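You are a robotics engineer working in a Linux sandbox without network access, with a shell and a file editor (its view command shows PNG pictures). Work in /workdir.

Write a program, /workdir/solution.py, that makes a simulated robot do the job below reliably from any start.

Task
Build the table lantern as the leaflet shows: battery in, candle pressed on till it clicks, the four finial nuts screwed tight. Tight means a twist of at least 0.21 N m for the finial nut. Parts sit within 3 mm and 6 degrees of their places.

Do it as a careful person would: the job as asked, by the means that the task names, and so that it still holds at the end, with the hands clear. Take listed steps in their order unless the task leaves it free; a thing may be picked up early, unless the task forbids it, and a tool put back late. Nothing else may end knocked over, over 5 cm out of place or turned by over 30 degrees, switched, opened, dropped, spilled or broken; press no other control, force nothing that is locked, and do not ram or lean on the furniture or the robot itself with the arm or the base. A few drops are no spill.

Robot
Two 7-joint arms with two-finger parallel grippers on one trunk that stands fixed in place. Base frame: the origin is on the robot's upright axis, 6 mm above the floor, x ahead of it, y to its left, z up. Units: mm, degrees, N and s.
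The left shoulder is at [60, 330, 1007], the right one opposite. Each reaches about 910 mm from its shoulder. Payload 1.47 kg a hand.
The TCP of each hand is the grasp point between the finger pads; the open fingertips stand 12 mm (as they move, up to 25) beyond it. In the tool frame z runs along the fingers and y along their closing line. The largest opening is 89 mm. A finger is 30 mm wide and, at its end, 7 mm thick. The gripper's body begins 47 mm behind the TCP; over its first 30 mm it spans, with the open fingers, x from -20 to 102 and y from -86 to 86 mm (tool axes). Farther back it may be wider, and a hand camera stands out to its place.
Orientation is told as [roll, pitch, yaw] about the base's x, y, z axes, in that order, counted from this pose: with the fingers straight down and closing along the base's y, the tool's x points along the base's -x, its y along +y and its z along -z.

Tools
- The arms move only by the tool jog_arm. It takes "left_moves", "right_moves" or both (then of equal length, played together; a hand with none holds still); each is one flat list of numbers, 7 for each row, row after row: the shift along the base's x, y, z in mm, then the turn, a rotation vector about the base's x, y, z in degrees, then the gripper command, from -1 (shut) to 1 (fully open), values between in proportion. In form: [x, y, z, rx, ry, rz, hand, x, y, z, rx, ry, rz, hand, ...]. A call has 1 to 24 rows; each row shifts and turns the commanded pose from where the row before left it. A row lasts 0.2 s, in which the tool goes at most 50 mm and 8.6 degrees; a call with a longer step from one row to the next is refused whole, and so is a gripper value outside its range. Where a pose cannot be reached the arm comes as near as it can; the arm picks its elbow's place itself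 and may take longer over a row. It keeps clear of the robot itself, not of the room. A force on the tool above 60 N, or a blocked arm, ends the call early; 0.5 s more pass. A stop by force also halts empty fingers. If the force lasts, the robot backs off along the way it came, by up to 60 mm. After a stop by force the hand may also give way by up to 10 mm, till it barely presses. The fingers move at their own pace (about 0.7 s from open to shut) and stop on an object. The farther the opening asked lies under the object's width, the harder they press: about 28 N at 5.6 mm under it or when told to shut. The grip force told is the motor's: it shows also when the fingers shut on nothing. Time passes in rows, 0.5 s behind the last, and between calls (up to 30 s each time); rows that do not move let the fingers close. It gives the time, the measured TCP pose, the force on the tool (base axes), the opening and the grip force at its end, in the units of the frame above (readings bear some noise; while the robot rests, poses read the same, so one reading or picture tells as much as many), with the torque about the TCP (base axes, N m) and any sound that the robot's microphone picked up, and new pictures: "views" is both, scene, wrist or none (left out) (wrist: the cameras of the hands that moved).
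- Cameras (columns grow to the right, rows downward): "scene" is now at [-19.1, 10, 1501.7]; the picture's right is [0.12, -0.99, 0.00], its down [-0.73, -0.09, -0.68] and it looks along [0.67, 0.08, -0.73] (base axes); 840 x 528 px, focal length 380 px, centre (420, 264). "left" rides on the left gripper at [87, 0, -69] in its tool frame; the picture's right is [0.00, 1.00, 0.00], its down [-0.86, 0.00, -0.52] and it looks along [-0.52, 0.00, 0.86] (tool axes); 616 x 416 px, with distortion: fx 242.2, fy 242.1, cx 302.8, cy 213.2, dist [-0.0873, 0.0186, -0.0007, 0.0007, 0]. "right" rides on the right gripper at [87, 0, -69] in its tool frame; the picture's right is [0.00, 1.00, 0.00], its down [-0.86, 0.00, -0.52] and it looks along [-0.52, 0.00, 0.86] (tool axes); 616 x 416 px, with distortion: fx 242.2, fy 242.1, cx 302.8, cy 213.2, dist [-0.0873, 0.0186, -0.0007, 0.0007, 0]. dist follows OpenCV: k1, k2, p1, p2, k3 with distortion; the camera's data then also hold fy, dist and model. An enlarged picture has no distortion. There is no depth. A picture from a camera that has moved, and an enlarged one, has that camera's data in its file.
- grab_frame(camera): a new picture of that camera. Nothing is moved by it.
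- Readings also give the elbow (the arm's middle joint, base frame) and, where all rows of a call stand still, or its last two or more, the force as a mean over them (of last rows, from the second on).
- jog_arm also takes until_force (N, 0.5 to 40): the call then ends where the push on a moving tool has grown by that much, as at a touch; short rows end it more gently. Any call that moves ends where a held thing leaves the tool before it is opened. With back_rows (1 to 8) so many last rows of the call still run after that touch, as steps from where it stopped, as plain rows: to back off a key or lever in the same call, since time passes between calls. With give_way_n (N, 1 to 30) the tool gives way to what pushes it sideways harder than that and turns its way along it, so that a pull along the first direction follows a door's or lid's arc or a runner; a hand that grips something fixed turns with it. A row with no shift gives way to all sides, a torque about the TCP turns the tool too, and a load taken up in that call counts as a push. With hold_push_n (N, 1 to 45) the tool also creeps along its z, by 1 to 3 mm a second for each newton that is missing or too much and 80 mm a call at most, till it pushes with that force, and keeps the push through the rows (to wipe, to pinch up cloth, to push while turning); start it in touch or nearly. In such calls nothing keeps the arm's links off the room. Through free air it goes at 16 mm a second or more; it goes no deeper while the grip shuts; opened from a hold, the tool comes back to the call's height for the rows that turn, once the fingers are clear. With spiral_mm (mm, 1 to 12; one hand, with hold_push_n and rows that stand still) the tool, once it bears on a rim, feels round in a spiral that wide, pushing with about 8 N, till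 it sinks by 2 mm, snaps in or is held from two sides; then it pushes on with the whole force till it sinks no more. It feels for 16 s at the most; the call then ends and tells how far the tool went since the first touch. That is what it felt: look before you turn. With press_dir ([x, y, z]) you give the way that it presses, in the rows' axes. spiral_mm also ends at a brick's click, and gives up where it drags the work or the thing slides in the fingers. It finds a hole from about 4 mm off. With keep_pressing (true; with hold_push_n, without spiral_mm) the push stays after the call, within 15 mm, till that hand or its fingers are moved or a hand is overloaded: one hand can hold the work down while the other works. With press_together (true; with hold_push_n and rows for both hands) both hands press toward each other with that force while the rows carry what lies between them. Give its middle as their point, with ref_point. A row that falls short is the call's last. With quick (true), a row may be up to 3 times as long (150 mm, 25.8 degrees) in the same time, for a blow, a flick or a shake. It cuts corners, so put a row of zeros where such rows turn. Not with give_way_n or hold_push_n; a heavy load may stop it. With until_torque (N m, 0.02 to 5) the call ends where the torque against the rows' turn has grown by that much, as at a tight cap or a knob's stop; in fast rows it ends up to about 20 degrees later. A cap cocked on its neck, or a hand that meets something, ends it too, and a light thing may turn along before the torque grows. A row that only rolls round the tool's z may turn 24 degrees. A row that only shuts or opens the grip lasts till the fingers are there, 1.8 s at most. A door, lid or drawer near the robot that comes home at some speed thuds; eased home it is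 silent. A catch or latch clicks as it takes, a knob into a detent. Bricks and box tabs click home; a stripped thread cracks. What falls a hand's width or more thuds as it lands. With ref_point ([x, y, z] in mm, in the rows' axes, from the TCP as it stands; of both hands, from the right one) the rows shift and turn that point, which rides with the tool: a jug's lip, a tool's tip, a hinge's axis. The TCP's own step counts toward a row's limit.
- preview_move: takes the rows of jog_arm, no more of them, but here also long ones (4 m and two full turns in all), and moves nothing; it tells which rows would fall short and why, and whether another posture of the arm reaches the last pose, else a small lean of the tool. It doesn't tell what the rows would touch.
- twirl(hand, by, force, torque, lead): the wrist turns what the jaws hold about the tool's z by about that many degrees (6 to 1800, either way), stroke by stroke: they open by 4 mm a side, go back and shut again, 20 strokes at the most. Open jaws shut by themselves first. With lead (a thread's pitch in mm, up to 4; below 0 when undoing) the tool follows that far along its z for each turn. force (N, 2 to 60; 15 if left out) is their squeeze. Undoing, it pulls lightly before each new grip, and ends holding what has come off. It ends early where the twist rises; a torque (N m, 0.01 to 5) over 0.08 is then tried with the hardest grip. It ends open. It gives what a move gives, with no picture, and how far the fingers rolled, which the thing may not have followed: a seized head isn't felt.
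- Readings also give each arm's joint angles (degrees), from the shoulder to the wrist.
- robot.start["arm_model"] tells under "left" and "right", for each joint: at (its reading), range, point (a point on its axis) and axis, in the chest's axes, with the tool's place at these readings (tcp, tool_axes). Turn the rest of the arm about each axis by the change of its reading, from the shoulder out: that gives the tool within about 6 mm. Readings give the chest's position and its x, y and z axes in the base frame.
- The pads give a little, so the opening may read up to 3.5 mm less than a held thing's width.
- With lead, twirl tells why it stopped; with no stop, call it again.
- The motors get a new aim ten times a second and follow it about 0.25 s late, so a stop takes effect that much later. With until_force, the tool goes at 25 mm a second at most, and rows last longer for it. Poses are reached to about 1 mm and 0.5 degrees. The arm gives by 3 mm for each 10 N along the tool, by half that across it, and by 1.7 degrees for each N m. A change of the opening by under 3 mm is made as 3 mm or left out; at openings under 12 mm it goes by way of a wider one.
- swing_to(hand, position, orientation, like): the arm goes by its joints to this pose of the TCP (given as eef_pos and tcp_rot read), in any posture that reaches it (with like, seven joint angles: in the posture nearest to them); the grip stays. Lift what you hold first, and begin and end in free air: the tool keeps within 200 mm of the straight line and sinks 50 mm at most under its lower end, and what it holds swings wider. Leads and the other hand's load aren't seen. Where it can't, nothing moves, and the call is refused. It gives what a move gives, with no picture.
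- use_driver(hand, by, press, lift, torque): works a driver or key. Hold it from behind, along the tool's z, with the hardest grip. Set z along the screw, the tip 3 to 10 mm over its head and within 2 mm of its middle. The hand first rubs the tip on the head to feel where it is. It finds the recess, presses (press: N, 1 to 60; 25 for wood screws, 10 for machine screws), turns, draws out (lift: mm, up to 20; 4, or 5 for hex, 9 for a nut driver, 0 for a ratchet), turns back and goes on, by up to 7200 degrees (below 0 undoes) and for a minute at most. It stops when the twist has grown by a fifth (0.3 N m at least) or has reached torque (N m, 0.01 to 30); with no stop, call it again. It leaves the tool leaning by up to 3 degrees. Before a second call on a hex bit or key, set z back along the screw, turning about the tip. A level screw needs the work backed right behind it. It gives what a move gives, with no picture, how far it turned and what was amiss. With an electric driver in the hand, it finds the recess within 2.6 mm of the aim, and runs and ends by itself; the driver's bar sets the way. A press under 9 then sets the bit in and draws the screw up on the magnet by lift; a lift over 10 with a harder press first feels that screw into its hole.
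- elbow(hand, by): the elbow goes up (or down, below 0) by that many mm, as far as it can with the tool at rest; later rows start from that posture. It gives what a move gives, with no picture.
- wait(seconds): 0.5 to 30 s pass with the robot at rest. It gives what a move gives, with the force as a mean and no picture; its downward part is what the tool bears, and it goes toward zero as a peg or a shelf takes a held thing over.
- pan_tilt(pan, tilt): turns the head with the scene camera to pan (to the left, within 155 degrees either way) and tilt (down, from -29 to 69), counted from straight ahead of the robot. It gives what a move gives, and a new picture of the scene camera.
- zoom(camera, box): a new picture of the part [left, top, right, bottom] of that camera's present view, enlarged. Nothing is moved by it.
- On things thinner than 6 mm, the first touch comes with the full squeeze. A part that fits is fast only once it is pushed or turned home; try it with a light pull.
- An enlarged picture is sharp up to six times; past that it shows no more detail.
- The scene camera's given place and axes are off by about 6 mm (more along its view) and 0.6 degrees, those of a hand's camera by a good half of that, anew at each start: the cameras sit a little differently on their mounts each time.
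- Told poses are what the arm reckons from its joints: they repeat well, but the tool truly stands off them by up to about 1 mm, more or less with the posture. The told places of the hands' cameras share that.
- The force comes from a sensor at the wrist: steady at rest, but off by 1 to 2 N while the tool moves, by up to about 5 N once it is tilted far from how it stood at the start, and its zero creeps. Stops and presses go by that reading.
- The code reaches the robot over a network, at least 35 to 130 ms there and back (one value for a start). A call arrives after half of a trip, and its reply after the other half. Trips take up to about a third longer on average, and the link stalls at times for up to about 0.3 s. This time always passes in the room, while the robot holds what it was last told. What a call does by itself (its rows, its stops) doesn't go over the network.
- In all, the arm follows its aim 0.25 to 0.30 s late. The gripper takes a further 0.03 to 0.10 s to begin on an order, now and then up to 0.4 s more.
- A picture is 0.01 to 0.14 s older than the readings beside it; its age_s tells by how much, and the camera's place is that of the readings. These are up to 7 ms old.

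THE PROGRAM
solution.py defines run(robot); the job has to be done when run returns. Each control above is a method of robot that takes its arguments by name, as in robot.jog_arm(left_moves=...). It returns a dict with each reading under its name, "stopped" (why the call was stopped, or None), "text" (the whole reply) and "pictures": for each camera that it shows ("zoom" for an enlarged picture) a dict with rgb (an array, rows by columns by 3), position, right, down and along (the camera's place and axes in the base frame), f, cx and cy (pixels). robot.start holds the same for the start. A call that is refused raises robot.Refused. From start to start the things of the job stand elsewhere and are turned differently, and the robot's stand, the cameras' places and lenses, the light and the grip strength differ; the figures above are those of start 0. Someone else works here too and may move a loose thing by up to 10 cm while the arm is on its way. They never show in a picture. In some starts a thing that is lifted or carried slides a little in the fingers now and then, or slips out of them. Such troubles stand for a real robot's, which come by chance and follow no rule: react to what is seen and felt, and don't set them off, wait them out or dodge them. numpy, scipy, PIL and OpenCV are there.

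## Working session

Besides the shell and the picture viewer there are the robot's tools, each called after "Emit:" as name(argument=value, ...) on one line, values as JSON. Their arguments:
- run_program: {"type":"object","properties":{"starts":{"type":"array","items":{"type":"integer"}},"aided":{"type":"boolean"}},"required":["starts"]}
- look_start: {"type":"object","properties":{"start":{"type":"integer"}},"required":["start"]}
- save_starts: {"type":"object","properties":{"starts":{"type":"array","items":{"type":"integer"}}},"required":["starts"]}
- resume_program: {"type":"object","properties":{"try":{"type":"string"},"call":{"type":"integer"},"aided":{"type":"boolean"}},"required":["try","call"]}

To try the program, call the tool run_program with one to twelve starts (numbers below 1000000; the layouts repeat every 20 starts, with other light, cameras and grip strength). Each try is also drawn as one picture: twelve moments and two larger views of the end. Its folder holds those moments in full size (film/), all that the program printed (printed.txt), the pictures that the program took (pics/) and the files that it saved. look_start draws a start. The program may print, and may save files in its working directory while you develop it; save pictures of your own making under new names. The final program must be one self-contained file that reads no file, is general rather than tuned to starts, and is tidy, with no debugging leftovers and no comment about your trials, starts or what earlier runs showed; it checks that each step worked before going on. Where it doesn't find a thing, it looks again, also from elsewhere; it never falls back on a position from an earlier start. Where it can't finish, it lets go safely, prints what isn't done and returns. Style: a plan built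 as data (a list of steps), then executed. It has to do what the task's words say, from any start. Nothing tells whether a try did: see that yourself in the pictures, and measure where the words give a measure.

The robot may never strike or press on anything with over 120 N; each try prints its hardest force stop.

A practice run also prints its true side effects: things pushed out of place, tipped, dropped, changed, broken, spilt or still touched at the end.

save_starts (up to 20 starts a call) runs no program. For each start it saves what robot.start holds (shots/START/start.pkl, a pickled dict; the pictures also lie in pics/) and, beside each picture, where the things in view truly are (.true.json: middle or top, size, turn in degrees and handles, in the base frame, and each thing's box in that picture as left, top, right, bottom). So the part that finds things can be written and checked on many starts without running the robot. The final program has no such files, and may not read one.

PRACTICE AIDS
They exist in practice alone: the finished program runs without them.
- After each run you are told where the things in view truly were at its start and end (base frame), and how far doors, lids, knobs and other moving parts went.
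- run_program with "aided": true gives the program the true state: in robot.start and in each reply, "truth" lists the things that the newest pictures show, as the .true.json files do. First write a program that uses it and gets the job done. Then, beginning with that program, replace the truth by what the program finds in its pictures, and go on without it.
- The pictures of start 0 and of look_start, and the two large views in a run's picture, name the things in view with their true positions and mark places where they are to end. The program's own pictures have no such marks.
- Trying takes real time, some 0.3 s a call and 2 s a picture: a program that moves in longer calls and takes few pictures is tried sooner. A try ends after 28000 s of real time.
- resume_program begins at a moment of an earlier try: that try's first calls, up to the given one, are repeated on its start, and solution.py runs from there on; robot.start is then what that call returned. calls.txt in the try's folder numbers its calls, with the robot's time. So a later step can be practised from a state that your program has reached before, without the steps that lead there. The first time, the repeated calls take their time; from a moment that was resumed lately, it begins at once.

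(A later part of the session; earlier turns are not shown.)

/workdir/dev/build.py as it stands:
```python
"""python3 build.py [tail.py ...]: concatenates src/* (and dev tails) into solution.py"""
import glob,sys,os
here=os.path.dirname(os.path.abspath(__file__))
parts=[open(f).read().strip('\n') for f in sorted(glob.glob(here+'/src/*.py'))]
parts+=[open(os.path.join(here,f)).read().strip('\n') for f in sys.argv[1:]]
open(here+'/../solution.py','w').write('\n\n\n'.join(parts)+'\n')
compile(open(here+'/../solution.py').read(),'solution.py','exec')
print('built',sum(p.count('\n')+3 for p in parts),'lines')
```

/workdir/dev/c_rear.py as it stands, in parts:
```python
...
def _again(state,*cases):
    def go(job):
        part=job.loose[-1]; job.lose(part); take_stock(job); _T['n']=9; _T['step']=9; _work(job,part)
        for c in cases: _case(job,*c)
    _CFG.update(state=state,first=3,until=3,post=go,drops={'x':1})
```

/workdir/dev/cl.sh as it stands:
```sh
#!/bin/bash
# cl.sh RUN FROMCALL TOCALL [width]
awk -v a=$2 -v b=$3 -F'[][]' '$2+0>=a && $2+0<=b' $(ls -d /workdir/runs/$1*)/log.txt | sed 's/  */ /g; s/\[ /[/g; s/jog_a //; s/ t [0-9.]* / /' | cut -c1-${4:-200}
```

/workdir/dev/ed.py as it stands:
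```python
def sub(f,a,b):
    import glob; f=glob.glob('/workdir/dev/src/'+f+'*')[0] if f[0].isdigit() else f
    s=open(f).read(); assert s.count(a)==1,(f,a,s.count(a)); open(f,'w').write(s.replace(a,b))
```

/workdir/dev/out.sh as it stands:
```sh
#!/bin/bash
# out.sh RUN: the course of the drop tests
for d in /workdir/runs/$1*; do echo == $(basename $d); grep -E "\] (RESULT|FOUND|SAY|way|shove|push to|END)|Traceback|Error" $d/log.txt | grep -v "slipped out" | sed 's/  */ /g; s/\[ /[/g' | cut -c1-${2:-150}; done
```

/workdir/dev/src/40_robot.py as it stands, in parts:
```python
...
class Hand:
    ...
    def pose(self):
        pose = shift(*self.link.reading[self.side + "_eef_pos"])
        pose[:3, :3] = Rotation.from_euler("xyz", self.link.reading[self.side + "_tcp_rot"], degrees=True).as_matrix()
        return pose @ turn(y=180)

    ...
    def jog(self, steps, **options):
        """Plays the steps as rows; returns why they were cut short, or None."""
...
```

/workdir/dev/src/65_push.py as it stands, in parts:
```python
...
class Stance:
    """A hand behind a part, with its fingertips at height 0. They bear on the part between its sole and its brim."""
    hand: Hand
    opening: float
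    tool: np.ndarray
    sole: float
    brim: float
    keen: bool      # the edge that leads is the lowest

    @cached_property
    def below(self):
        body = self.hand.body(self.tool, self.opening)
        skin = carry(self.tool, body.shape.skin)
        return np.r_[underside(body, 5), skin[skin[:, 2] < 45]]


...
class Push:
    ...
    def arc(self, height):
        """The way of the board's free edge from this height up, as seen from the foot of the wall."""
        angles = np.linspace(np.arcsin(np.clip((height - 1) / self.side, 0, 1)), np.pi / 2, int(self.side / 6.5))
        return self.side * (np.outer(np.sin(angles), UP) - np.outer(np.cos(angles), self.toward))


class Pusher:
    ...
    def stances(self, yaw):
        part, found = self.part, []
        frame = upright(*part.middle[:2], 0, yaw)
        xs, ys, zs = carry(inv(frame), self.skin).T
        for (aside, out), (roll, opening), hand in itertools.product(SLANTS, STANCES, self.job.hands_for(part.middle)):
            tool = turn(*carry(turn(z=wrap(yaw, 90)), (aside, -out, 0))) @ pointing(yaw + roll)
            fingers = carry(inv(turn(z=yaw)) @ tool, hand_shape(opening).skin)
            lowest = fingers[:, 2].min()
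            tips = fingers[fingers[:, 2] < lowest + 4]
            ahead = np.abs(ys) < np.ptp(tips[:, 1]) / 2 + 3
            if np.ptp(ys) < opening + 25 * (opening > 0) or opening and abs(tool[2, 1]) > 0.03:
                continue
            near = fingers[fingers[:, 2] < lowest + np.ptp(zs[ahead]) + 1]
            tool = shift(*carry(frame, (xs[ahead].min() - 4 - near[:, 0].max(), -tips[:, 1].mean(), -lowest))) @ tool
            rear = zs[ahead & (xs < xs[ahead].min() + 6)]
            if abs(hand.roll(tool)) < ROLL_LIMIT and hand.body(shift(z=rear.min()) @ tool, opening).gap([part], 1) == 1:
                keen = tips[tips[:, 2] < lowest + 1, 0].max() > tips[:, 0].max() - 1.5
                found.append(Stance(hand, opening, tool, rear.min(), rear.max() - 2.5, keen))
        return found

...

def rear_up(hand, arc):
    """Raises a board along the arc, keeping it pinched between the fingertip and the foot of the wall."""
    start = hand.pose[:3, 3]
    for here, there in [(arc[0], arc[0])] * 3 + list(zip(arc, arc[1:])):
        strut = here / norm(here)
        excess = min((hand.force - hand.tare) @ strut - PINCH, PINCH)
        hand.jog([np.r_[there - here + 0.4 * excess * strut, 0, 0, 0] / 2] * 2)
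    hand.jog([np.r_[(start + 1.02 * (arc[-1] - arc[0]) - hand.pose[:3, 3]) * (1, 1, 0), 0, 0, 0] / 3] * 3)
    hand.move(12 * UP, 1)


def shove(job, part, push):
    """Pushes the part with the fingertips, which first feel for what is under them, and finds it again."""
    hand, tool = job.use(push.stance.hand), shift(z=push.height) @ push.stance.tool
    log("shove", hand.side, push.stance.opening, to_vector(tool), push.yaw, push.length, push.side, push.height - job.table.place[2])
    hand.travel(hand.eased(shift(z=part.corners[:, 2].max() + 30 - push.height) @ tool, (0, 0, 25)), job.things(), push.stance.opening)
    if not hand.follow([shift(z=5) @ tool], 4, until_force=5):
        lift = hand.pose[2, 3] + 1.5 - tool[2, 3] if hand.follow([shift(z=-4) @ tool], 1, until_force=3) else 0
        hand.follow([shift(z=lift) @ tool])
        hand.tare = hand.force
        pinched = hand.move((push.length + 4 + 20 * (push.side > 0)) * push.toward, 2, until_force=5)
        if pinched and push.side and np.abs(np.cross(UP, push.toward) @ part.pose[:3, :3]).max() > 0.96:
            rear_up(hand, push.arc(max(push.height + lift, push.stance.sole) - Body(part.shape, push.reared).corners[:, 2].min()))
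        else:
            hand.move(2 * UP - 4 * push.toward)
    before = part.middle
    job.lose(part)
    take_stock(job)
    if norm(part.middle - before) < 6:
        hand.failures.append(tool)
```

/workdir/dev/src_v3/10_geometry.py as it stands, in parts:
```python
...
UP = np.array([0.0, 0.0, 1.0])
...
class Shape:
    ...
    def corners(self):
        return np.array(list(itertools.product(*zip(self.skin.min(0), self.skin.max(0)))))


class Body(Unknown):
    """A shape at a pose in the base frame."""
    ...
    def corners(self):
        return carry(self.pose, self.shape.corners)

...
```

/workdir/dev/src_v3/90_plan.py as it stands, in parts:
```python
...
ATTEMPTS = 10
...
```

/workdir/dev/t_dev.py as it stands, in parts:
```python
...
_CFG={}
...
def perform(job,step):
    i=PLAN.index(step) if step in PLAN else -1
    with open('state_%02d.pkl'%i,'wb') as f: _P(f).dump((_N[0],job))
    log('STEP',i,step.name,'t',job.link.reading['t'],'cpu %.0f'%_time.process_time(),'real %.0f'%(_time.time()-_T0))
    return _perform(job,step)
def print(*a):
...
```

Emit:
resume_program(try="046_start4", call=367, aided=true)

```text
start 4: the program ran to its end; ended at 760 s after 158 calls; force stops 0; side effects: none; picture: runs/052_start4/film.png
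truly, at the start (base frame, mm): lantern base middle [761.0, 54.0, 836.0], turned -77.0 degrees; lantern battery middle [776.0, 360.0, 763.0], turned -85.0 degrees; grooved post middle [625.0, 302.0, 822.0], turned -85.0 degrees; skirt board middle [592.0, -154.0, 770.0], turned -95.0 degrees; lattice panel middle [581.0, -278.0, 802.0], turned -95.0 degrees; grooved post middle [631.0, 237.0, 822.0], turned -85.0 degrees; skirt board middle [642.0, -159.0, 770.0], turned -95.0 degrees; lattice panel middle [631.0, -282.0, 802.0], turned -95.0 degrees; grooved post middle [561.0, 296.0, 822.0], turned -85.0 degrees; skirt board middle [692.0, -163.0, 770.0], turned -95.0 degrees; lattice panel middle [681.0, -286.0, 802.0], turned -95.0 degrees; grooved post middle [566.0, 231.0, 822.0], turned -85.0 degrees; skirt board middle [741.0, -167.0, 770.0], turned -95.0 degrees; lattice panel middle [731.0, -291.0, 802.0], turned -95.0 degrees; top frame middle [596.0, 408.0, 765.0], turned -85.0 degrees; lantern roof middle [743.0, 445.0, 774.0], turned -85.0 degrees
truly, at the end (base frame, mm): lantern base middle [584.0, 23.0, 836.0], turned -88.0 degrees; lantern battery middle [776.0, 360.0, 763.0], turned -85.0 degrees; grooved post middle [625.0, 302.0, 822.0], turned -85.0 degrees; skirt board middle [617.0, -110.0, 761.0], turned -95.0 degrees; lattice panel middle [578.0, -283.0, 802.0], turned -95.0 degrees; grooved post middle [631.0, 237.0, 822.0], turned -85.0 degrees; skirt board middle [746.0, -93.0, 744.0], turned -5.0 degrees; lattice panel middle [628.0, -287.0, 802.0], turned -95.0 degrees; grooved post middle [561.0, 296.0, 822.0], turned -85.0 degrees; skirt board middle [688.0, -171.0, 770.0], turned -95.0 degrees; lattice panel middle [678.0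, -291.0, 802.0], turned -95.0 degrees; grooved post middle [566.0, 231.0, 822.0], turned -85.0 degrees; skirt board middle [738.0, -178.0, 770.0], turned -95.0 degrees; lattice panel middle [727.0, -296.0, 802.0], turned -95.0 degrees; top frame middle [596.0, 408.0, 765.0], turned -85.0 degrees; lantern roof middle [743.0, 445.0, 774.0], turned -85.0 degrees
```

```bash
cd /workdir/dev; ./out.sh 052 140 | head -30;  f() { ./cl.sh 052 $1 $2 150 | sed -E 's/\] \[[^]]*\] F/] F/; s/ w .*//; s/\{.*\}//' ; }; for c in $(grep shove ../runs/052*/log.txt | grep -oP '^\[\K\d+'); do f $((c+5)) $((c+13)); echo; done
```

```text
== 052_start4
[367] SAY The lantern is built.
[396] FOUND 0 skirt board [747.6 -70.3 2.5] up [0. -1. -0.] TRUTH miss [0.6 0.7 -0.2] yaw 5.0 tilt 90
[396] shove right 0 [754.58 -40.3 770.14 177.68 -7.53 23.39] 265.1451374095296 23.190290040473954 36.0 1.1999902259084365
[439] FOUND 9 skirt board [747.3 -88.4 2.5] up [0. 1. 0.] TRUTH miss [0.3 0.6 -0.2] yaw -4.0 tilt 90
[439] shove right 0 [754.26 -59.78 770.14 177.63 -7.91 23.39] 264.90016364785885 2.4272837774063447 36.0 1.1999902259084365
[482] FOUND 9 skirt board [747.2 -90.1 2.5] up [-0. 1. -0.] TRUTH miss [0.2 -0.1 -0.2] yaw -5.0 tilt 90
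[482] shove right 0 [744.7 -51.7 767.81 -114.13 124.77 -16.43] 264.90016364785885 0.09357006058858985 36.0 1.1999902259084365
[525] FOUND 9 skirt board [745.8 -92.5 2.5] up [-0. 1. -0.] TRUTH miss [-0.2 0.5 -0.2] yaw -5.0 tilt 90
[525] RESULT 9 skirt board FAILED
[525] END t 759.9 cpu 45 real 238
[401] . r 8 [0.1 0.5 -7.9]  [754.9, -39.7, 769.3] F [-0.3, -0.4, -0.3]
[402] . r 1 [-0.3 -0.6 1.5] [754.8, -40.7, 770.5] F [-0.1, -0.3, -1.1]
[403] . r 24 [-4. -47. 0.]  [751.4, -63.6, 771.7] F [0.0, 1.5, -1.0]
[404] . r 1 [-0.2 -2. 0. ] [751.7, -64.0, 770.9] F [1.1, 3.1, -0.8]
[405] . r 3 [-0.4 -4.7 13.4] [751.1, -70.9, 783.8] F [-0.3, -0.2, -1.0]
[406] . r 3 [-0.7 -8.8 10.8] [750.4, -79.6, 795.1] F [-0.2, -0.2, -1.2]
[407] . r 3 [-1. -11.6 6.9] [750.0, -91.0, 801.6] F [-0.2, -0.1, -1.0]
[408] . r 2 [-0.8 -9. 2.1] [748.6, -100.0, 804.3] F [-0.1, -0.2, -0.9]
[409] . r 12 [0. 0. 12.] [748.7, -99.9, 816.3] F [-0.2, -0.2, -1.0]

[444] . r 11 [-0.1 0.5 -10.1]  [754.7, -60.1, 769.3] F [-0.2, -0.1, -0.5]
[445] . r 1 [-0.4 0.3 1.5] [753.7, -59.7, 770.5] F [-0.3, -0.1, -1.0]
[446] . r 14 [-2.3 -26.3 0. ]  [753.1, -66.0, 771.6] F [0.1, 1.6, -0.7]
[447] . r 1 [-0.2 -2. 0. ] [753.2, -66.2, 771.0] F [0.7, 3.4, -0.8]
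[448] . r 3 [-0.4 -4.7 13.4] [753.2, -74.0, 783.8] F [-0.3, -0.2, -1.1]
[449] . r 3 [-0.8 -8.8 10.8] [752.2, -82.0, 795.3] F [-0.3, -0.1, -0.8]
[450] . r 3 [-1. -11.6 6.9] [750.8, -93.5, 802.0] F [-0.4, -0.1, -0.6]
[451] . r 2 [-0.8 -9. 2.1] [749.6, -102.6, 804.4] F [-0.3, -0.3, -0.7]
[452] . r 12 [0. 0. 12.] [750.0, -102.4, 816.8] F [-0.2, -0.2, -0.8]

[487] . r 9 [0.3 -0.8 -8.4]  [745.4, -51.7, 766.5] F [-0.1, -0.2, -0.6]
[488] . r 1 [-0.7 0. 1.5] [744.2, -52.1, 767.3] F [-0.1, -0.2, -0.6]
[489] . r 13 [-2.1 -24. 0. ]  [743.6, -58.2, 767.9] F [-0.2, 0.1, -1.0]
[490] . r 1 [-0.2 -2. 0. ] [743.7, -58.7, 767.9] F [-0.4, 1.1, -0.3]
[491] . r 3 [-0.4 -4.7 13.4] [743.1, -64.9, 781.0] F [-0.4, 0.0, -0.4]
[492] . r 3 [-0.8 -8.8 10.8] [742.6, -73.3, 792.1] F [-0.2, -0.2, -0.8]
[493] . r 3 [-1. -11.6 6.9] [741.2, -85.1, 799.0] F [-0.3, 0.0, -0.8]
[494] . r 2 [-0.8 -9. 2.1] [740.5, -94.1, 801.3] F [-0.3, 0.0, -0.5]
[495] . r 12 [0. 0. 12.] [740.7, -93.9, 814.1] F [-0.1, 0.0, -0.8]
```

```bash
cd /workdir/dev; cat > c.py <<'E'
_again('/workdir/runs/046_start4/state_32.pkl')
_rear=rear_up
def rear_up(hand,arc):
    toward=-arc[0]*(1,1,0); toward/=norm(toward)
    hand.jog([np.r_[-2*toward,0,0,0],np.r_[-3.2*UP,0,0,0],np.zeros(6),np.r_[2.5*toward,0,0,0]])
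    hand.jog([np.r_[1.5*toward+0.5*UP,0,0,0]])
    _rear(hand,arc)
E
python3 build.py t_dev.py c_loop.py c_rear.py c.py
```

```text
built 2510 lines
```

Emit:
resume_program(try="046_start4", call=367, aided=true)

```text
start 4: the program ran to its end; ended at 865 s after 199 calls; force stops 0; side effects: none; picture: runs/053_start4/film.png
truly, at the start (base frame, mm): lantern base middle [761.0, 54.0, 836.0], turned -77.0 degrees; lantern battery middle [776.0, 360.0, 763.0], turned -85.0 degrees; grooved post middle [625.0, 302.0, 822.0], turned -85.0 degrees; skirt board middle [592.0, -154.0, 770.0], turned -95.0 degrees; lattice panel middle [581.0, -278.0, 802.0], turned -95.0 degrees; grooved post middle [631.0, 237.0, 822.0], turned -85.0 degrees; skirt board middle [642.0, -159.0, 770.0], turned -95.0 degrees; lattice panel middle [631.0, -282.0, 802.0], turned -95.0 degrees; grooved post middle [561.0, 296.0, 822.0], turned -85.0 degrees; skirt board middle [692.0, -163.0, 770.0], turned -95.0 degrees; lattice panel middle [681.0, -286.0, 802.0], turned -95.0 degrees; grooved post middle [566.0, 231.0, 822.0], turned -85.0 degrees; skirt board middle [741.0, -167.0, 770.0], turned -95.0 degrees; lattice panel middle [731.0, -291.0, 802.0], turned -95.0 degrees; top frame middle [596.0, 408.0, 765.0], turned -85.0 degrees; lantern roof middle [743.0, 445.0, 774.0], turned -85.0 degrees
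truly, at the end (base frame, mm): lantern base middle [584.0, 23.0, 836.0], turned -88.0 degrees; lantern battery middle [776.0, 360.0, 763.0], turned -85.0 degrees; grooved post middle [625.0, 302.0, 822.0], turned -85.0 degrees; skirt board middle [619.0, -110.0, 761.0], turned -96.0 degrees; lattice panel middle [577.0, -285.0, 802.0], turned -96.0 degrees; grooved post middle [631.0, 237.0, 822.0], turned -85.0 degrees; skirt board middle [746.0, -110.0, 760.0], turned -6.0 degrees; lattice panel middle [627.0, -291.0, 802.0], turned -96.0 degrees; grooved post middle [561.0, 296.0, 822.0], turned -85.0 degrees; skirt board middle [689.0, -172.0, 770.0], turned -96.0 degrees; lattice panel middle [677.0, -294.0, 802.0], turned -96.0 degrees; grooved post middle [566.0, 231.0, 822.0], turned -85.0 degrees; skirt board middle [739.0, -178.0, 770.0], turned -96.0 degrees; lattice panel middle [727.0, -299.0, 802.0], turned -96.0 degrees; top frame middle [596.0, 408.0, 765.0], turned -85.0 degrees; lantern roof middle [743.0, 445.0, 774.0], turned -85.0 degrees
```

```bash
cd /workdir/dev; ./out.sh 053 140 | head -30;  f() { ./cl.sh 053 $1 $2 150 | sed -E 's/\] \[[^]]*\] F/] F/; s/ w .*//; s/\{.*\}//' ; }; for c in $(grep shove ../runs/053*/log.txt | grep -oP '^\[\K\d+'); do f $((c+7)) $((c+17)); echo; done
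```

```text
== 053_start4
[367] SAY The lantern is built.
[396] FOUND 0 skirt board [747.7 -70.4 2.5] up [-0. 1. -0.] TRUTH miss [0.7 0.6 -0.2] yaw 5.0 tilt 90
[396] shove right 0 [754.6 -40.37 770.14 177.68 -7.53 23.39] 265.1451374095296 23.132253537321375 36.0 1.1999902259084365
[444] FOUND 9 skirt board [746.9 -90.6 2.5] up [-0. 1. -0.] TRUTH miss [-0.1 0.4 -0.2] yaw -5.0 tilt 90
[444] shove right 0 [753.9 -62.08 770.14 177.61 -8.08 23.38] 264.79276796358613 0.8533589043814871 36.0 1.1999902259084365
[492] FOUND 9 skirt board [748.3 -94.8 2.5] up [0. 1. 0.] TRUTH miss [0.3 0.2 -0.2] yaw -5.0 tilt 90
[492] shove right 0 [746.35 -56.29 767.81 -113.31 125.6 -16.54] 264.10832714043386 1.0196349406385892 36.0 1.1999902259084365
[566] FOUND 9 skirt board [747. -109.4 18. ] up [-0. -0. 1.] TRUTH miss [1. 0.6 -0.7] yaw -6.0 tilt 180
[566] RESULT 9 skirt board FAILED
[566] END t 865.0 cpu 95 real 359
[403] . r 24 [-4. -47. 0.]  [751.4, -63.9, 771.5] F [0.1, 1.1, -1.2]
[404] . r 4 [-0. -0.5 -3.2] [752.0, -63.6, 769.5] F [0.5, 1.0, 1.4]
[405] . r 1 [-0.1 -1.5 0.5] [751.9, -64.7, 769.3] F [0.3, 2.4, 0.7]
[406] . r 2 [-0. -0.4 -0. ] [751.9, -64.8, 769.3] F [0.3, 2.4, 0.5]
[407] . r 2 [-0. -0.4 -0. ] [751.9, -64.8, 769.3] F [0.2, 2.4, 0.7]
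[408] . r 2 [-0. -0.4 -0. ] [751.8, -64.9, 769.3] F [1.6, 3.8, 0.1]
[409] . r 2 [-0.2 -2.7 13.5] [752.1, -70.1, 781.7] F [-0.3, -0.4, -0.7]
[410] . r 2 [-0.8 -9.2 10.8] [751.6, -79.5, 793.0] F [-0.2, -0.1, -0.9]
[411] . r 2 [-1.1 -12.5 6.6] [750.0, -91.4, 799.3] F [-0.2, -0.3, -1.1]
[412] . r 2 [-1.2 -14.1 1.3] [748.7, -106.0, 800.7] F [-0.1, -0.2, -1.0]
[413] . r 3 [0.1 4.7 0. ] [749.1, -100.9, 800.9] F [-0.2, -0.3, -1.1]

[451] . r 13 [-2.3 -24.8 0. ]  [753.2, -69.0, 771.8] F [-0.1, 1.2, -0.9]
[452] . r 4 [-0. -0.5 -3.2] [753.7, -68.5, 769.3] F [-1.2, 0.6, 2.0]
[453] . r 1 [-0.1 -1.5 0.5] [753.6, -69.1, 769.3] F [0.7, 2.8, 0.3]
[454] . r 2 [-0. -0.2 -0. ] [753.6, -69.1, 769.3] F [0.7, 2.7, 0.2]
[455] . r 2 [-0. -0.2 -0. ] [753.6, -69.1, 769.3] F [0.7, 2.6, 0.2]
[456] . r 2 [-0. -0.2 -0. ] [753.6, -69.1, 769.3] F [0.6, 2.7, 0.2]
[457] . r 2 [-0.3 -3.2 13.5] [752.7, -75.2, 781.4] F [-0.5, 0.1, -1.1]
[458] . r 2 [-0.8 -9.1 10.8] [752.6, -83.7, 792.1] F [-0.2, -0.2, -0.9]
[459] . r 2 [-1.1 -12.6 6.5] [750.9, -96.7, 799.2] F [-0.3, -0.1, -1.0]
[460] . r 2 [-1.3 -14.1 1.2] [750.1, -110.6, 800.3] F [-0.1, -0.2, -0.7]
[461] . r 3 [0.2 4.9 0. ] [749.6, -105.9, 800.1] F [-0.1, -0.4, -0.8]

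[499] . r 13 [-2.6 -24.9 0. ]  [745.3, -61.8, 768.8] F [0.2, 0.6, -0.7]
[500] . r 4 [-0.1 -0.5 -3.2] [745.9, -61.3, 766.7] F [-0.8, 1.3, 2.0]
[501] . r 1 [-0.2 -1.5 0.5] [745.6, -62.0, 766.5] F [1.7, 2.2, 0.2]
[502] . r 2 [-0. -0.4 -0. ] [745.6, -62.1, 766.5] F [0.2, 2.4, 0.5]
[503] . r 2 [-0. -0.3 -0. ] [745.6, -62.1, 766.5] F [0.9, 3.6, 0.2]
[504] . r 2 [0. 0.2 0. ] [745.6, -62.1, 766.5] F [0.8, 3.5, 0.2]
[505] . r 2 [-0.3 -2.7 13.6] [745.2, -63.7, 780.4] F [1.1, 4.4, 0.5]
[506] . r 2 [-0.8 -7.3 11.7] [744.1, -71.4, 793.7] F [-0.1, 4.2, 3.1]
[507] . r 2 [-1.1 -10.9 8.3] [743.1, -84.7, 801.1] F [-1.9, 1.4, 3.1]
[508] . r 2 [-1.4 -13.5 2.9] [741.8, -99.3, 802.6] F [1.0, 0.4, 1.6]
[509] . r 3 [0. 0.8 0. ] [741.7, -98.4, 802.6] F [0.2, 0.1, 1.9]
```

```bash
cd /workdir/dev; python3 - <<'E'
from ed import sub
sub('65','np.pi / 2, int(self.side / 6.5))','np.pi / 2, 9)')
sub('65','''    keen: bool      # the edge that leads is the lowest''','''    keen: bool      # the fingers lead with their square sides, at their lowest edge''')
sub('65','''                keen = tips[tips''','''                keen = roll % 180 == 0 and tips[tips''')
sub('65','''def rear_up(hand, arc):
    """Raises a board along the arc, keeping it pinched between the fingertip and the foot of the wall."""
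    start = hand.pose[:3, 3]
''','''def rear_up(hand, toward, arc):
    """Raises a board along the arc, keeping it pinched between the foot of the wall and a fingertip set low on its edge."""
    start = hand.pose[:3, 3]
    hand.jog([np.r_[ahead * toward + up * UP, 0, 0, 0] for ahead, up in ((-2, 0), (0, -3.2), (0, 0), (2.5, 0), (1.5, 0.5))])
''')
sub('65','rear_up(hand, push.arc(max(push.height + lift, push.stance.sole) - Body(part.shape, push.reared).corners[:, 2].min()))','''floor = Body(part.shape, push.reared).corners[:, 2].min()
            rear_up(hand, push.toward, push.arc(max(push.height + lift - 1.5, push.stance.sole) - floor))''')
sub('65','np.clip((height - 1) / self.side, 0, 1)','np.clip(height / self.side, 0, 1)')
sub('t_dev.py',"""'real %.0f'%(_time.time()-_T0))
    return""","""'real %.0f'%(_time.time()-_T0),'MB',__import__('resource').getrusage(0).ru_maxrss//1024)
    return""")
E
cat > c.py <<'E'
_CFG.update(drops={'frame':2,'nut':3,'roof':2}); ATTEMPTS=8
E
python3 build.py t_dev.py c_loop.py c.py
```

```text
built 2473 lines
```

Emit:
run_program(starts=[6,7], aided=true)

```text
start 6: the program ran to its end; ended at 3952 s after 2403 calls; force stops 0; side effects: lantern finial0 on the floor; lantern finial1 was dropped, not set down; lantern finial3 was dropped, not set down; lantern roof was dropped, not set down; lantern finial2 was dropped, not set down; lantern frame was dropped, not set down; picture: runs/054_start6/film.png
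truly, at the start (base frame, mm): lantern base middle [760.0, 31.0, 840.0], turned -82.0 degrees; lantern battery middle [783.0, 338.0, 766.0], turned -91.0 degrees; grooved post middle [627.0, 295.0, 826.0], turned -91.0 degrees; skirt board middle [577.0, -224.0, 774.0], turned -88.0 degrees; lattice panel middle [581.0, -348.0, 805.0], turned -88.0 degrees; grooved post middle [626.0, 230.0, 826.0], turned -91.0 degrees; skirt board middle [627.0, -222.0, 774.0], turned -88.0 degrees; lattice panel middle [631.0, -346.0, 805.0], turned -88.0 degrees; grooved post middle [562.0, 296.0, 826.0], turned -91.0 degrees; skirt board middle [677.0, -220.0, 774.0], turned -88.0 degrees; lattice panel middle [681.0, -344.0, 805.0], turned -88.0 degrees; grooved post middle [561.0, 231.0, 826.0], turned -91.0 degrees; skirt board middle [727.0, -219.0, 774.0], turned -88.0 degrees; lattice panel middle [731.0, -342.0, 805.0], turned -88.0 degrees; top frame middle [609.0, 403.0, 769.0], turned -91.0 degrees; lantern roof middle [759.0, 425.0, 778.0], turned -91.0 degrees
truly, at the end (base frame, mm): lantern base middle [579.0, 12.0, 840.0], turned -89.0 degrees; grooved post middle [527.0, 63.0, 842.0], turned -89.0 degrees; grooved post middle [528.0, -41.0, 842.0], turned -87.0 degrees; grooved post middle [630.0, 64.0, 842.0], turned -89.0 degrees; skirt board middle [580.0, -40.0, 794.0], turned -180.0 degrees; lattice panel middle [580.0, -40.0, 861.0], turned 1.0 degrees; grooved post middle [633.0, -39.0, 842.0], turned -90.0 degrees; skirt board middle [527.0, 11.0, 794.0], turned -89.0 degrees; lattice panel middle [527.0, 12.0, 861.0], turned 90.0 degrees; top frame middle [579.0, 11.0, 917.0], turned -179.0 degrees; lantern roof middle [579.0, 11.0, 936.0],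 turned -124.0 degrees; finial nut middle [283.0, 68.0, 17.0], turned -90.0 degrees; finial nut middle [885.0, 81.0, 757.0], turned 121.0 degrees; finial nut middle [527.0, 63.0, 936.0], turned 111.0 degrees; finial nut middle [-75.0, 207.0, 60.0], turned 135.0 degrees; lantern parts board middle [672.0, 324.0, 766.0], turned -91.0 degrees

start 7: the program ran to its end; ended at 4567 s after 2729 calls; force stops 1, the hardest at 60 N; side effects: lantern frame was dropped, not set down; lantern roof was dropped, not set down; lantern finial0 was dropped, not set down; picture: runs/054_start7/film.png
truly, at the start (base frame, mm): lantern base middle [766.0, 23.0, 844.0], turned -89.0 degrees; lantern battery middle [783.0, 373.0, 770.0], turned -82.0 degrees; grooved post middle [635.0, 308.0, 830.0], turned -82.0 degrees; skirt board middle [603.0, -153.0, 778.0], turned -101.0 degrees; lattice panel middle [579.0, -274.0, 809.0], turned -101.0 degrees; grooved post middle [644.0, 243.0, 830.0], turned -82.0 degrees; skirt board middle [652.0, -162.0, 778.0], turned -101.0 degrees; lattice panel middle [628.0, -284.0, 809.0], turned -101.0 degrees; grooved post middle [571.0, 299.0, 830.0], turned -82.0 degrees; skirt board middle [701.0, -172.0, 778.0], turned -101.0 degrees; lattice panel middle [678.0, -293.0, 809.0], turned -101.0 degrees; grooved post middle [579.0, 235.0, 830.0], turned -82.0 degrees; skirt board middle [750.0, -181.0, 778.0], turned -101.0 degrees; lattice panel middle [727.0, -303.0, 809.0], turned -101.0 degrees; top frame middle [601.0, 412.0, 773.0], turned -82.0 degrees; lantern roof middle [746.0, 456.0, 782.0], turned -82.0 degrees
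truly, at the end (base frame, mm): lantern base middle [572.0, 24.0, 844.0], turned -91.0 degrees; grooved post middle [521.0, 77.0, 846.0], turned -91.0 degrees; grooved post middle [519.0, -27.0, 846.0], turned -90.0 degrees; grooved post middle [625.0, 75.0, 846.0], turned -91.0 degrees; skirt board middle [571.0, -28.0, 798.0], turned 179.0 degrees; lattice panel middle [572.0, -28.0, 865.0], turned 179.0 degrees; grooved post middle [623.0, -29.0, 846.0], turned -91.0 degrees; skirt board middle [520.0, 24.0, 798.0], turned 89.0 degrees; lattice panel middle [520.0, 24.0, 865.0], turned -90.0 degrees; top frame middle [572.0, 24.0, 921.0], turned 179.0 degrees; lantern roof middle [573.0, 23.0, 940.0], turned 48.0 degrees; finial nut middle [625.0, 75.0, 940.0], turned -69.0 degrees; finial nut middle [623.0, -29.0, 940.0], turned -13.0 degrees; finial nut middle [521.0, 76.0, 940.0], turned -75.0 degrees; lantern parts board middle [676.0, 343.0, 770.0], turned -82.0 degrees
```

```bash
cd /workdir/dev; ./out.sh 054 130 | awk '/==/{p=0;print} /FOUND/{p=1} p' | head -120
```

```text
== 054_start6
[306] FOUND 0 candle [739.3 307.4 49.2] up [0. -0. 1.] 
[306] way left [0. -0. 49.21 180. 0. 0. ] direct
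[372] RESULT 0 candle seated
[372] way left [-32.35 -0. 134.45 178.46 0. 23.49] direct
[405] RESULT 0 post seated
[405] way left [0. -0. 134.95 180. 0. 0. ] direct
[444] RESULT 0 post seated
[444] way left [0. -0. 134.95 180. 0. 0. ] direct
[476] RESULT 0 post seated
[476] way left [0. -0. 134.95 180. 0. 0. ] direct
[507] RESULT 0 post seated
[507] way right [-11. -0. 44.66 180. 0. 0. ] direct
[552] RESULT 0 skirt board seated
[552] way right [-11. -0. 44.66 180. 0. 0. ] direct
[583] RESULT 0 skirt board seated
[583] way right [-11. -0. 44.66 180. 0. 0. ] direct
[613] RESULT 0 skirt board seated
[613] way right [-11. -0. 44.66 180. 0. 0. ] direct
[643] RESULT 0 skirt board seated
[643] way right [-7.71 -0. 103.68 179.83 0. 7.85] direct
[676] RESULT 0 lattice panel seated
[676] way right [0. -0. 102.66 180. 0. 0. ] direct
[706] RESULT 0 lattice panel seated
[706] way right [0. -0. 102.66 180. 0. 0. ] direct
[742] RESULT 0 lattice panel seated
[742] way right [0. -0. 102.66 180. 0. 0. ] direct
[776] RESULT 0 lattice panel seated
[776] way left [0. 51. 20.28 180. 0. 0. ] direct
[826] FOUND 1 top frame [581.6 361.7 31.8] up [0.03 -0.21 0.98] TRUTH miss [0.6 -0.3 -0.1] yaw -100.0 tilt 12
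[826] way left [0. 51. 20.28 180. 0. 0. ] direct
[844] RESULT 1 top frame regained
[878] FOUND 2 top frame [566.8 359.3 31.3] up [-0. -0.23 0.97] TRUTH miss [-0.2 0.3 -0.6] yaw -90.0 tilt 13
[878] way left [0. 51. 20.28 180. 0. 0. ] direct
[890] RESULT 2 top frame regained
[917] RESULT 2 top frame seated
[917] way left [-0.78 -0. 29.27 179.83 0. 7.85] direct
[1001] FOUND 3 finial nut [885.8 81. 11.5] up [1. -0. 0.] 
[1001] SAY finial nut 1 tight: the finial nut lies where it cannot be gripped
[1039] FOUND 3 finial nut [885.6 81.1 11.5] up [1. -0. 0.] 
[1039] SAY finial nut 1 tight: the finial nut lies where it cannot be gripped
[1077] FOUND 3 finial nut [885.6 81.2 11.5] up [1. 0. 0.] 
[1077] SAY finial nut 1 tight: the finial nut lies where it cannot be gripped
[1111] FOUND 3 finial nut [885.9 81.3 11.5] up [1. -0. 0.] 
[1111] SAY finial nut 1 tight: the finial nut lies where it cannot be gripped
[1149] FOUND 3 finial nut [885.7 81.2 11.5] up [1. -0. 0.] 
[1149] SAY finial nut 1 tight: the finial nut lies where it cannot be gripped
[1195] FOUND 3 finial nut [885.8 81.2 11.5] up [1. -0. 0.] 
[1195] SAY finial nut 1 tight: the finial nut lies where it cannot be gripped
[1233] FOUND 3 finial nut [885.7 81.1 11.5] up [1. -0. 0.] 
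[1233] SAY finial nut 1 tight: the finial nut lies where it cannot be gripped
[1233] RESULT 3 finial nut FAILED
[1237] way left [0. -0. 27.92 180. 0. 0. ] direct
[1282] FOUND 4 finial nut [663.7 247. 22.1] up [1. -0. 0.] 
[1282] way left [-14.87 0. 14.77 -0. 75. 0. ] 
[1307] way left [0. -0. 27.92 180. 0. 0. ] direct
[1317] RESULT 4 finial nut regained
[1396] FOUND 5 finial nut [885.8 81. 11.5] up [1. 0. 0.] 
[1396] SAY finial nut 2 tight: the finial nut lies where it cannot be gripped
[1435] FOUND 5 finial nut [885.6 81.1 11.5] up [1. 0. 0.] 
[1435] SAY finial nut 2 tight: the finial nut lies where it cannot be gripped
[1473] FOUND 5 finial nut [885.5 81.1 11.5] up [1. 0. 0.] 
[1473] SAY finial nut 2 tight: the finial nut lies where it cannot be gripped
[1511] FOUND 5 finial nut [885.6 81.1 11.5] up [1. -0. 0.] 
[1511] SAY finial nut 2 tight: the finial nut lies where it cannot be gripped
[1553] FOUND 5 finial nut [885.6 81.1 11.5] up [1. -0. 0.] 
[1553] SAY finial nut 2 tight: the finial nut lies where it cannot be gripped
[1595] FOUND 5 finial nut [885.6 81.2 11.5] up [1. -0. 0.] 
[1595] SAY finial nut 2 tight: the finial nut lies where it cannot be gripped
[1595] RESULT 5 finial nut FAILED
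[1599] way left [-0.78 -0. 29.27 179.83 0. 7.85] direct
[1645] FOUND 6 finial nut [622.6 36.6 188.7] up [1. -0. 0.] 
[1645] way left [-14.87 0. 13.52 -0. 75. 0. ] 
[1672] way right [-1.78 -0. 30.48 179.32 0. 15.69] direct
[1692] RESULT 6 finial nut regained
[1780] FOUND 7 finial nut [885.5 80.9 11.5] up [1. -0. 0.] 
[1780] SAY finial nut 3 tight: the finial nut lies where it cannot be gripped
[1819] FOUND 7 finial nut [885.5 81.1 11.5] up [1. -0. 0.] 
[1819] SAY finial nut 3 tight: the finial nut lies where it cannot be gripped
[1857] FOUND 7 finial nut [885.5 81.2 11.5] up [1. 0. 0.] 
[1857] SAY finial nut 3 tight: the finial nut lies where it cannot be gripped
[1899] FOUND 7 finial nut [885.7 81. 11.5] up [1. 0. 0.] 
[1899] SAY finial nut 3 tight: the finial nut lies where it cannot be gripped
[1937] FOUND 7 finial nut [885.6 81.3 11.5] up [1. -0. 0.] 
[1937] SAY finial nut 3 tight: the finial nut lies where it cannot be gripped
[1979] FOUND 7 finial nut [885.8 81.5 11.5] up [1. -0. 0.] 
[1979] SAY finial nut 3 tight: the finial nut lies where it cannot be gripped
[1979] RESULT 7 finial nut FAILED
[1983] way left [0. -0. 27.92 180. 0. 0. ] direct
[2029] FOUND 8 finial nut [763.9 268.6 24.6] up [0. 0. 1.] 
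[2029] way left [0. -0. 27.92 180. 0. 0. ] direct
[2041] RESULT 8 finial nut regained
[2075] FOUND 9 finial nut [854. 247.7 11.5] up [1. 0. 0.] 
[2075] way left [-0.75 0. 22.06 -0. -120. -0. ] 
[2098] way left [18.68 0. 23.76 -0. -105. -0. ] 
[2126] way left [0. -0. 27.92 180. 0. 0. ] direct
[2136] RESULT 9 finial nut regained
[2170] FOUND 10 finial nut [721.2 378.3 24.6] up [-0. 0. 1.] 
[2170] way left [-7.26 -0. 30.37 178.46 0. 23.49] direct
[2181] RESULT 10 finial nut regained
[2274] RESULT 10 finial nut seated
[2274] way left [0. -0. 54.45 180. 0. 0. ] direct
[2319] FOUND 11 roof [745.2 423.5 32.6] up [-0. -0. 1.] TRUTH miss [0.2 0.5 -0.4] yaw -98.0 tilt 0
[2319] way left [0. -0. 54.45 180. 0. 0. ] direct
[2331] RESULT 11 roof regained
[2365] FOUND 12 roof [720.4 352.5 32.6] up [0. 0. 1.] TRUTH miss [0.4 -0.5 -0.4] yaw -102.0 tilt 0
[2365] way left [0. -0. 54.45 180. 0. 0. ] direct
[2376] RESULT 12 roof regained
[2399] RESULT 12 roof seated
[2403] SAY The lantern is built.
[2403] END t 3952.3 cpu 1287 real 5080
== 054_start7
[830] FOUND 1 top frame [599.5 411.5 23.3] up [-0. 0. 1.] TRUTH miss [-0.5 -0.5 -0.8] yaw -88.0 tilt 0
[830] way left [0. 51. 20.28 180. 0. 0. ] direct
[841] RESULT 1 top frame regained
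[875] FOUND 2 top frame [589.6 336.1 36.9] up [0.08 -0.25 0.97] TRUTH miss [-0.4 0.1 -1.1] yaw -101.0 tilt 15
[875] way left [0. 51. 20.28 180. 0. 0. ] direct
[887] RESULT 2 top frame regained
[907] RESULT 2 top frame seated
[907] way left [0. -0. 27.92 180. 0. 0. ] direct
```

```bash
cd /workdir/dev; wc -l src/*.py; ls /workdir; ./out.sh 054_start7 | awk '/FOUND 3/{p=1}p' | cut -c1-220 | head -90
```

```text
    22 src/00_head.py
   274 src/10_geometry.py
   198 src/20_kit.py
   299 src/30_vision.py
   307 src/40_robot.py
   248 src/50_job.py
   113 src/55_find.py
   182 src/60_take.py
   205 src/65_push.py
   356 src/70_seat.py
    92 src/90_plan.py
  2296 total
dev
pics
runs
shots
solution.py
start0
[952] FOUND 3 finial nut [746.9 250.6 21.8] up [1. 0. 0.] 
[952] way left [8. 0. 16.92 0. 90. 0. ] 
[975] way left [-14.87 0. 14.77 -0. 75. 0. ] 
[996] way left [0. -0. 27.92 180. 0. 0. ] direct
[1005] RESULT 3 finial nut regained
[1039] FOUND 4 finial nut [566.4 211.4 21.8] up [1. 0. 0.] 
[1039] way left [0.38 0. 18.65 0. 105. 0. ] 
[1067] way left [-14.87 0. 14.77 -0. 75. 0. ] 
[1086] way left [0. -0. 27.92 180. 0. 0. ] direct
[1096] RESULT 4 finial nut regained
[1130] FOUND 5 finial nut [522.8 234.8 11.5] up [1. -0. 0.] 
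[1130] way left [-17.37 0. 12.82 -0. 60. 0. ] 
[1152] way left [0. -0. 27.92 180. 0. 0. ] direct
[1161] RESULT 5 finial nut regained
[1217] RESULT 5 finial nut seated
[1217] way left [0. -0. 27.92 180. 0. 0. ] direct
[1263] FOUND 6 finial nut [676. 195.3 24.3] up [-0. 0. 1.] 
[1263] way left [0. -0. 27.92 180. 0. 0. ] direct
[1274] RESULT 6 finial nut regained
[1308] FOUND 7 finial nut [675.5 196.8 24.3] up [0. 0. 1.] 
[1308] way left [0. -0. 27.92 180. 0. 0. ] direct
[1325] RESULT 7 finial nut regained
[1359] FOUND 8 finial nut [667.8 166.6 11.5] up [1. 0. 0.] 
[1359] way left [-14.87 0. 14.77 -0. 75. 0. ] 
[1382] way left [0. -0. 27.92 180. 0. 0. ] direct
[1391] RESULT 8 finial nut regained
[1457] RESULT 8 finial nut seated
[1457] way left [-0.78 -0. 29.27 179.83 0. 7.85] direct
[1503] FOUND 9 finial nut [792.8 241.5 24.3] up [-0. -0. 1.] 
[1503] way left [-0.78 -0. 29.27 179.83 0. 7.85] direct
[1514] RESULT 9 finial nut regained
[1597] FOUND 10 finial nut [896.9 157. 14. ] up [0. 0. 1.] 
[1597] way left [-16.25 -0. 28.91 166.3 0. 68.88] 
[1620] way left [0. -0. 27.92 180. 0. 0. ] direct
[1631] RESULT 10 finial nut regained
[1679] FOUND 11 finial nut [665. 85.1 14. ] up [0. 0. 1.] 
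[1679] SAY finial nut 3 tight: the finial nut lies where it cannot be gripped
[1724] FOUND 11 finial nut [665.4 85.3 14. ] up [0. 0. 1.] 
[1724] SAY finial nut 3 tight: the finial nut lies where it cannot be gripped
[1769] FOUND 11 finial nut [665.2 85.1 14. ] up [0. -0. 1.] 
[1769] SAY finial nut 3 tight: the finial nut lies where it cannot be gripped
[1814] FOUND 11 finial nut [665.2 85. 14. ] up [-0. 0. 1.] 
[1814] SAY finial nut 3 tight: the finial nut lies where it cannot be gripped
[1885] FOUND 11 finial nut [665. 84.5 14. ] up [0. -0. 1.] 
[1885] SAY finial nut 3 tight: the finial nut lies where it cannot be gripped
[1885] RESULT 11 finial nut FAILED
[1889] way left [-0.78 -0. 29.27 179.83 0. 7.85] direct
[1971] FOUND 12 finial nut [756.7 107.6 14. ] up [0. -0. 1.] 
[1971] way left [-0.78 -0. 29.27 179.83 0. 7.85] direct
[1985] RESULT 12 finial nut regained
[2019] FOUND 13 finial nut [771.6 138.6 11.5] up [1. 0. 0.] 
[2019] push to [-14.85 -2.11 0. ] 65 3 0.0
[2019] shove left 0 [798.54 142.45 775.81 -126.9 110.18 -14.51] 188.06783175992678 15 0.0 1.5415458540547888
[2058] FOUND 13 finial nut [758.1 135.2 11.5] up [1. -0. 0.] 
[2058] push to [14.85 2.11 0. ] 65 1 0.0
[2058] shove left 0 [723.98 130.4 774.82 118.01 135.92 0. ] 8.067831759926788 15 0.0 1.5407078532896321
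[2096] FOUND 13 finial nut [769. 134.3 11.5] up [1. 0. 0.] 
[2096] way right [-12.56 0. 10.68 0. 30. 0. ] 
[2108] SAY finial nut 4 tight: the fingers met something beside the finial nut
[2141] FOUND 13 finial nut [768.7 134.3 11.5] up [1. -0. 0.] 
[2141] push to [-2.11 14.85 0. ] 65 2 0.0
[2141] shove left 0 [777.9 100.37 777.79 -176.98 -12.48 -23.3 ] 98.06783175992679 15 0.0 1.1999941990017078
[2179] FOUND 13 finial nut [765. 148.8 11.5] up [1. -0. 0.] 
[2179] push to [-2.11 14.85 0. ] 65 2 0.0
[2179] shove left 0 [774.02 116.07 777.79 -176.98 -12.48 -23.3 ] 98.06783175992679 15 0.0 1.1999941990017078
[2217] FOUND 13 finial nut [760.1 162.3 11.5] up [1. 0. 0.] 
[2217] way left [-14.87 0. 22.74 0. 105. 0. ] 
[2246] way left [0. -0. 27.92 180. 0. 0. ] direct
[2255] RESULT 13 finial nut regained
[2293] FOUND 14 finial nut [664.9 84.4 14. ] up [-0. 0. 1.] 
[2293] SAY finial nut 4 tight: the finial nut lies where it cannot be gripped
[2323] FOUND 14 finial nut [686.7 -85.3 11.5] up [1. -0. -0.] 
[2323] push to [-2.11 14.85 0. ] 65 2 0.0
[2326] shove right 0 [695.26 -114.61 794.67 -176.98 -12.48 -23.3 ] 98.06783175992679 15 0.0 18.071720781523936
[2365] FOUND 14 finial nut [686.5 -84.7 11.5] up [1. 0. -0.] 
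[2365] push to [-2.11 14.85 0. ] 65 2 0.0
[2368] shove left 0 [689.41 -114.71 791.88 -10.2 144.69 3.22] 98.06783175992679 15 0.0 13.822495999668831
[2410] FOUND 14 finial nut [686.4 -80.2 11.5] up [1. -0. -0.] 
[2410] push to [14.85 2.11 0. ] 65 1 0.0
[2410] shove right 0 [654.48 -80.53 781.63 -124.94 108.48 22.03] 8.067831759926788 15 0.0 4.34394802182635
[2448] FOUND 14 finial nut [695.5 -81. 11.5] up [1. -0. -0.] 
[2448] push to [14.85 2.11 0. ] 65 1 0.0
[2448] shove right 0 [664.23 -85.4 784.85 135.92 -118.01 0. ] 8.067831759926788 15 0.0 11.565777890407958
[2486] FOUND 14 finial nut [703.4 -80.3 11.5] up [1. 0. -0.] 
[2486] way right [-8. 0. 16.92 0. -90. 0. ] 
[2507] way right [-17.37 0. 12.47 -0. 60. 0. ] 
[2531] way right [0. -0. 27.92 180. 0. 0. ] direct
[2541] RESULT 14 finial nut regained
[2596] RESULT 14 finial nut seated
[2596] way left [0. -0. 54.45 180. 0. 0. ] direct
```

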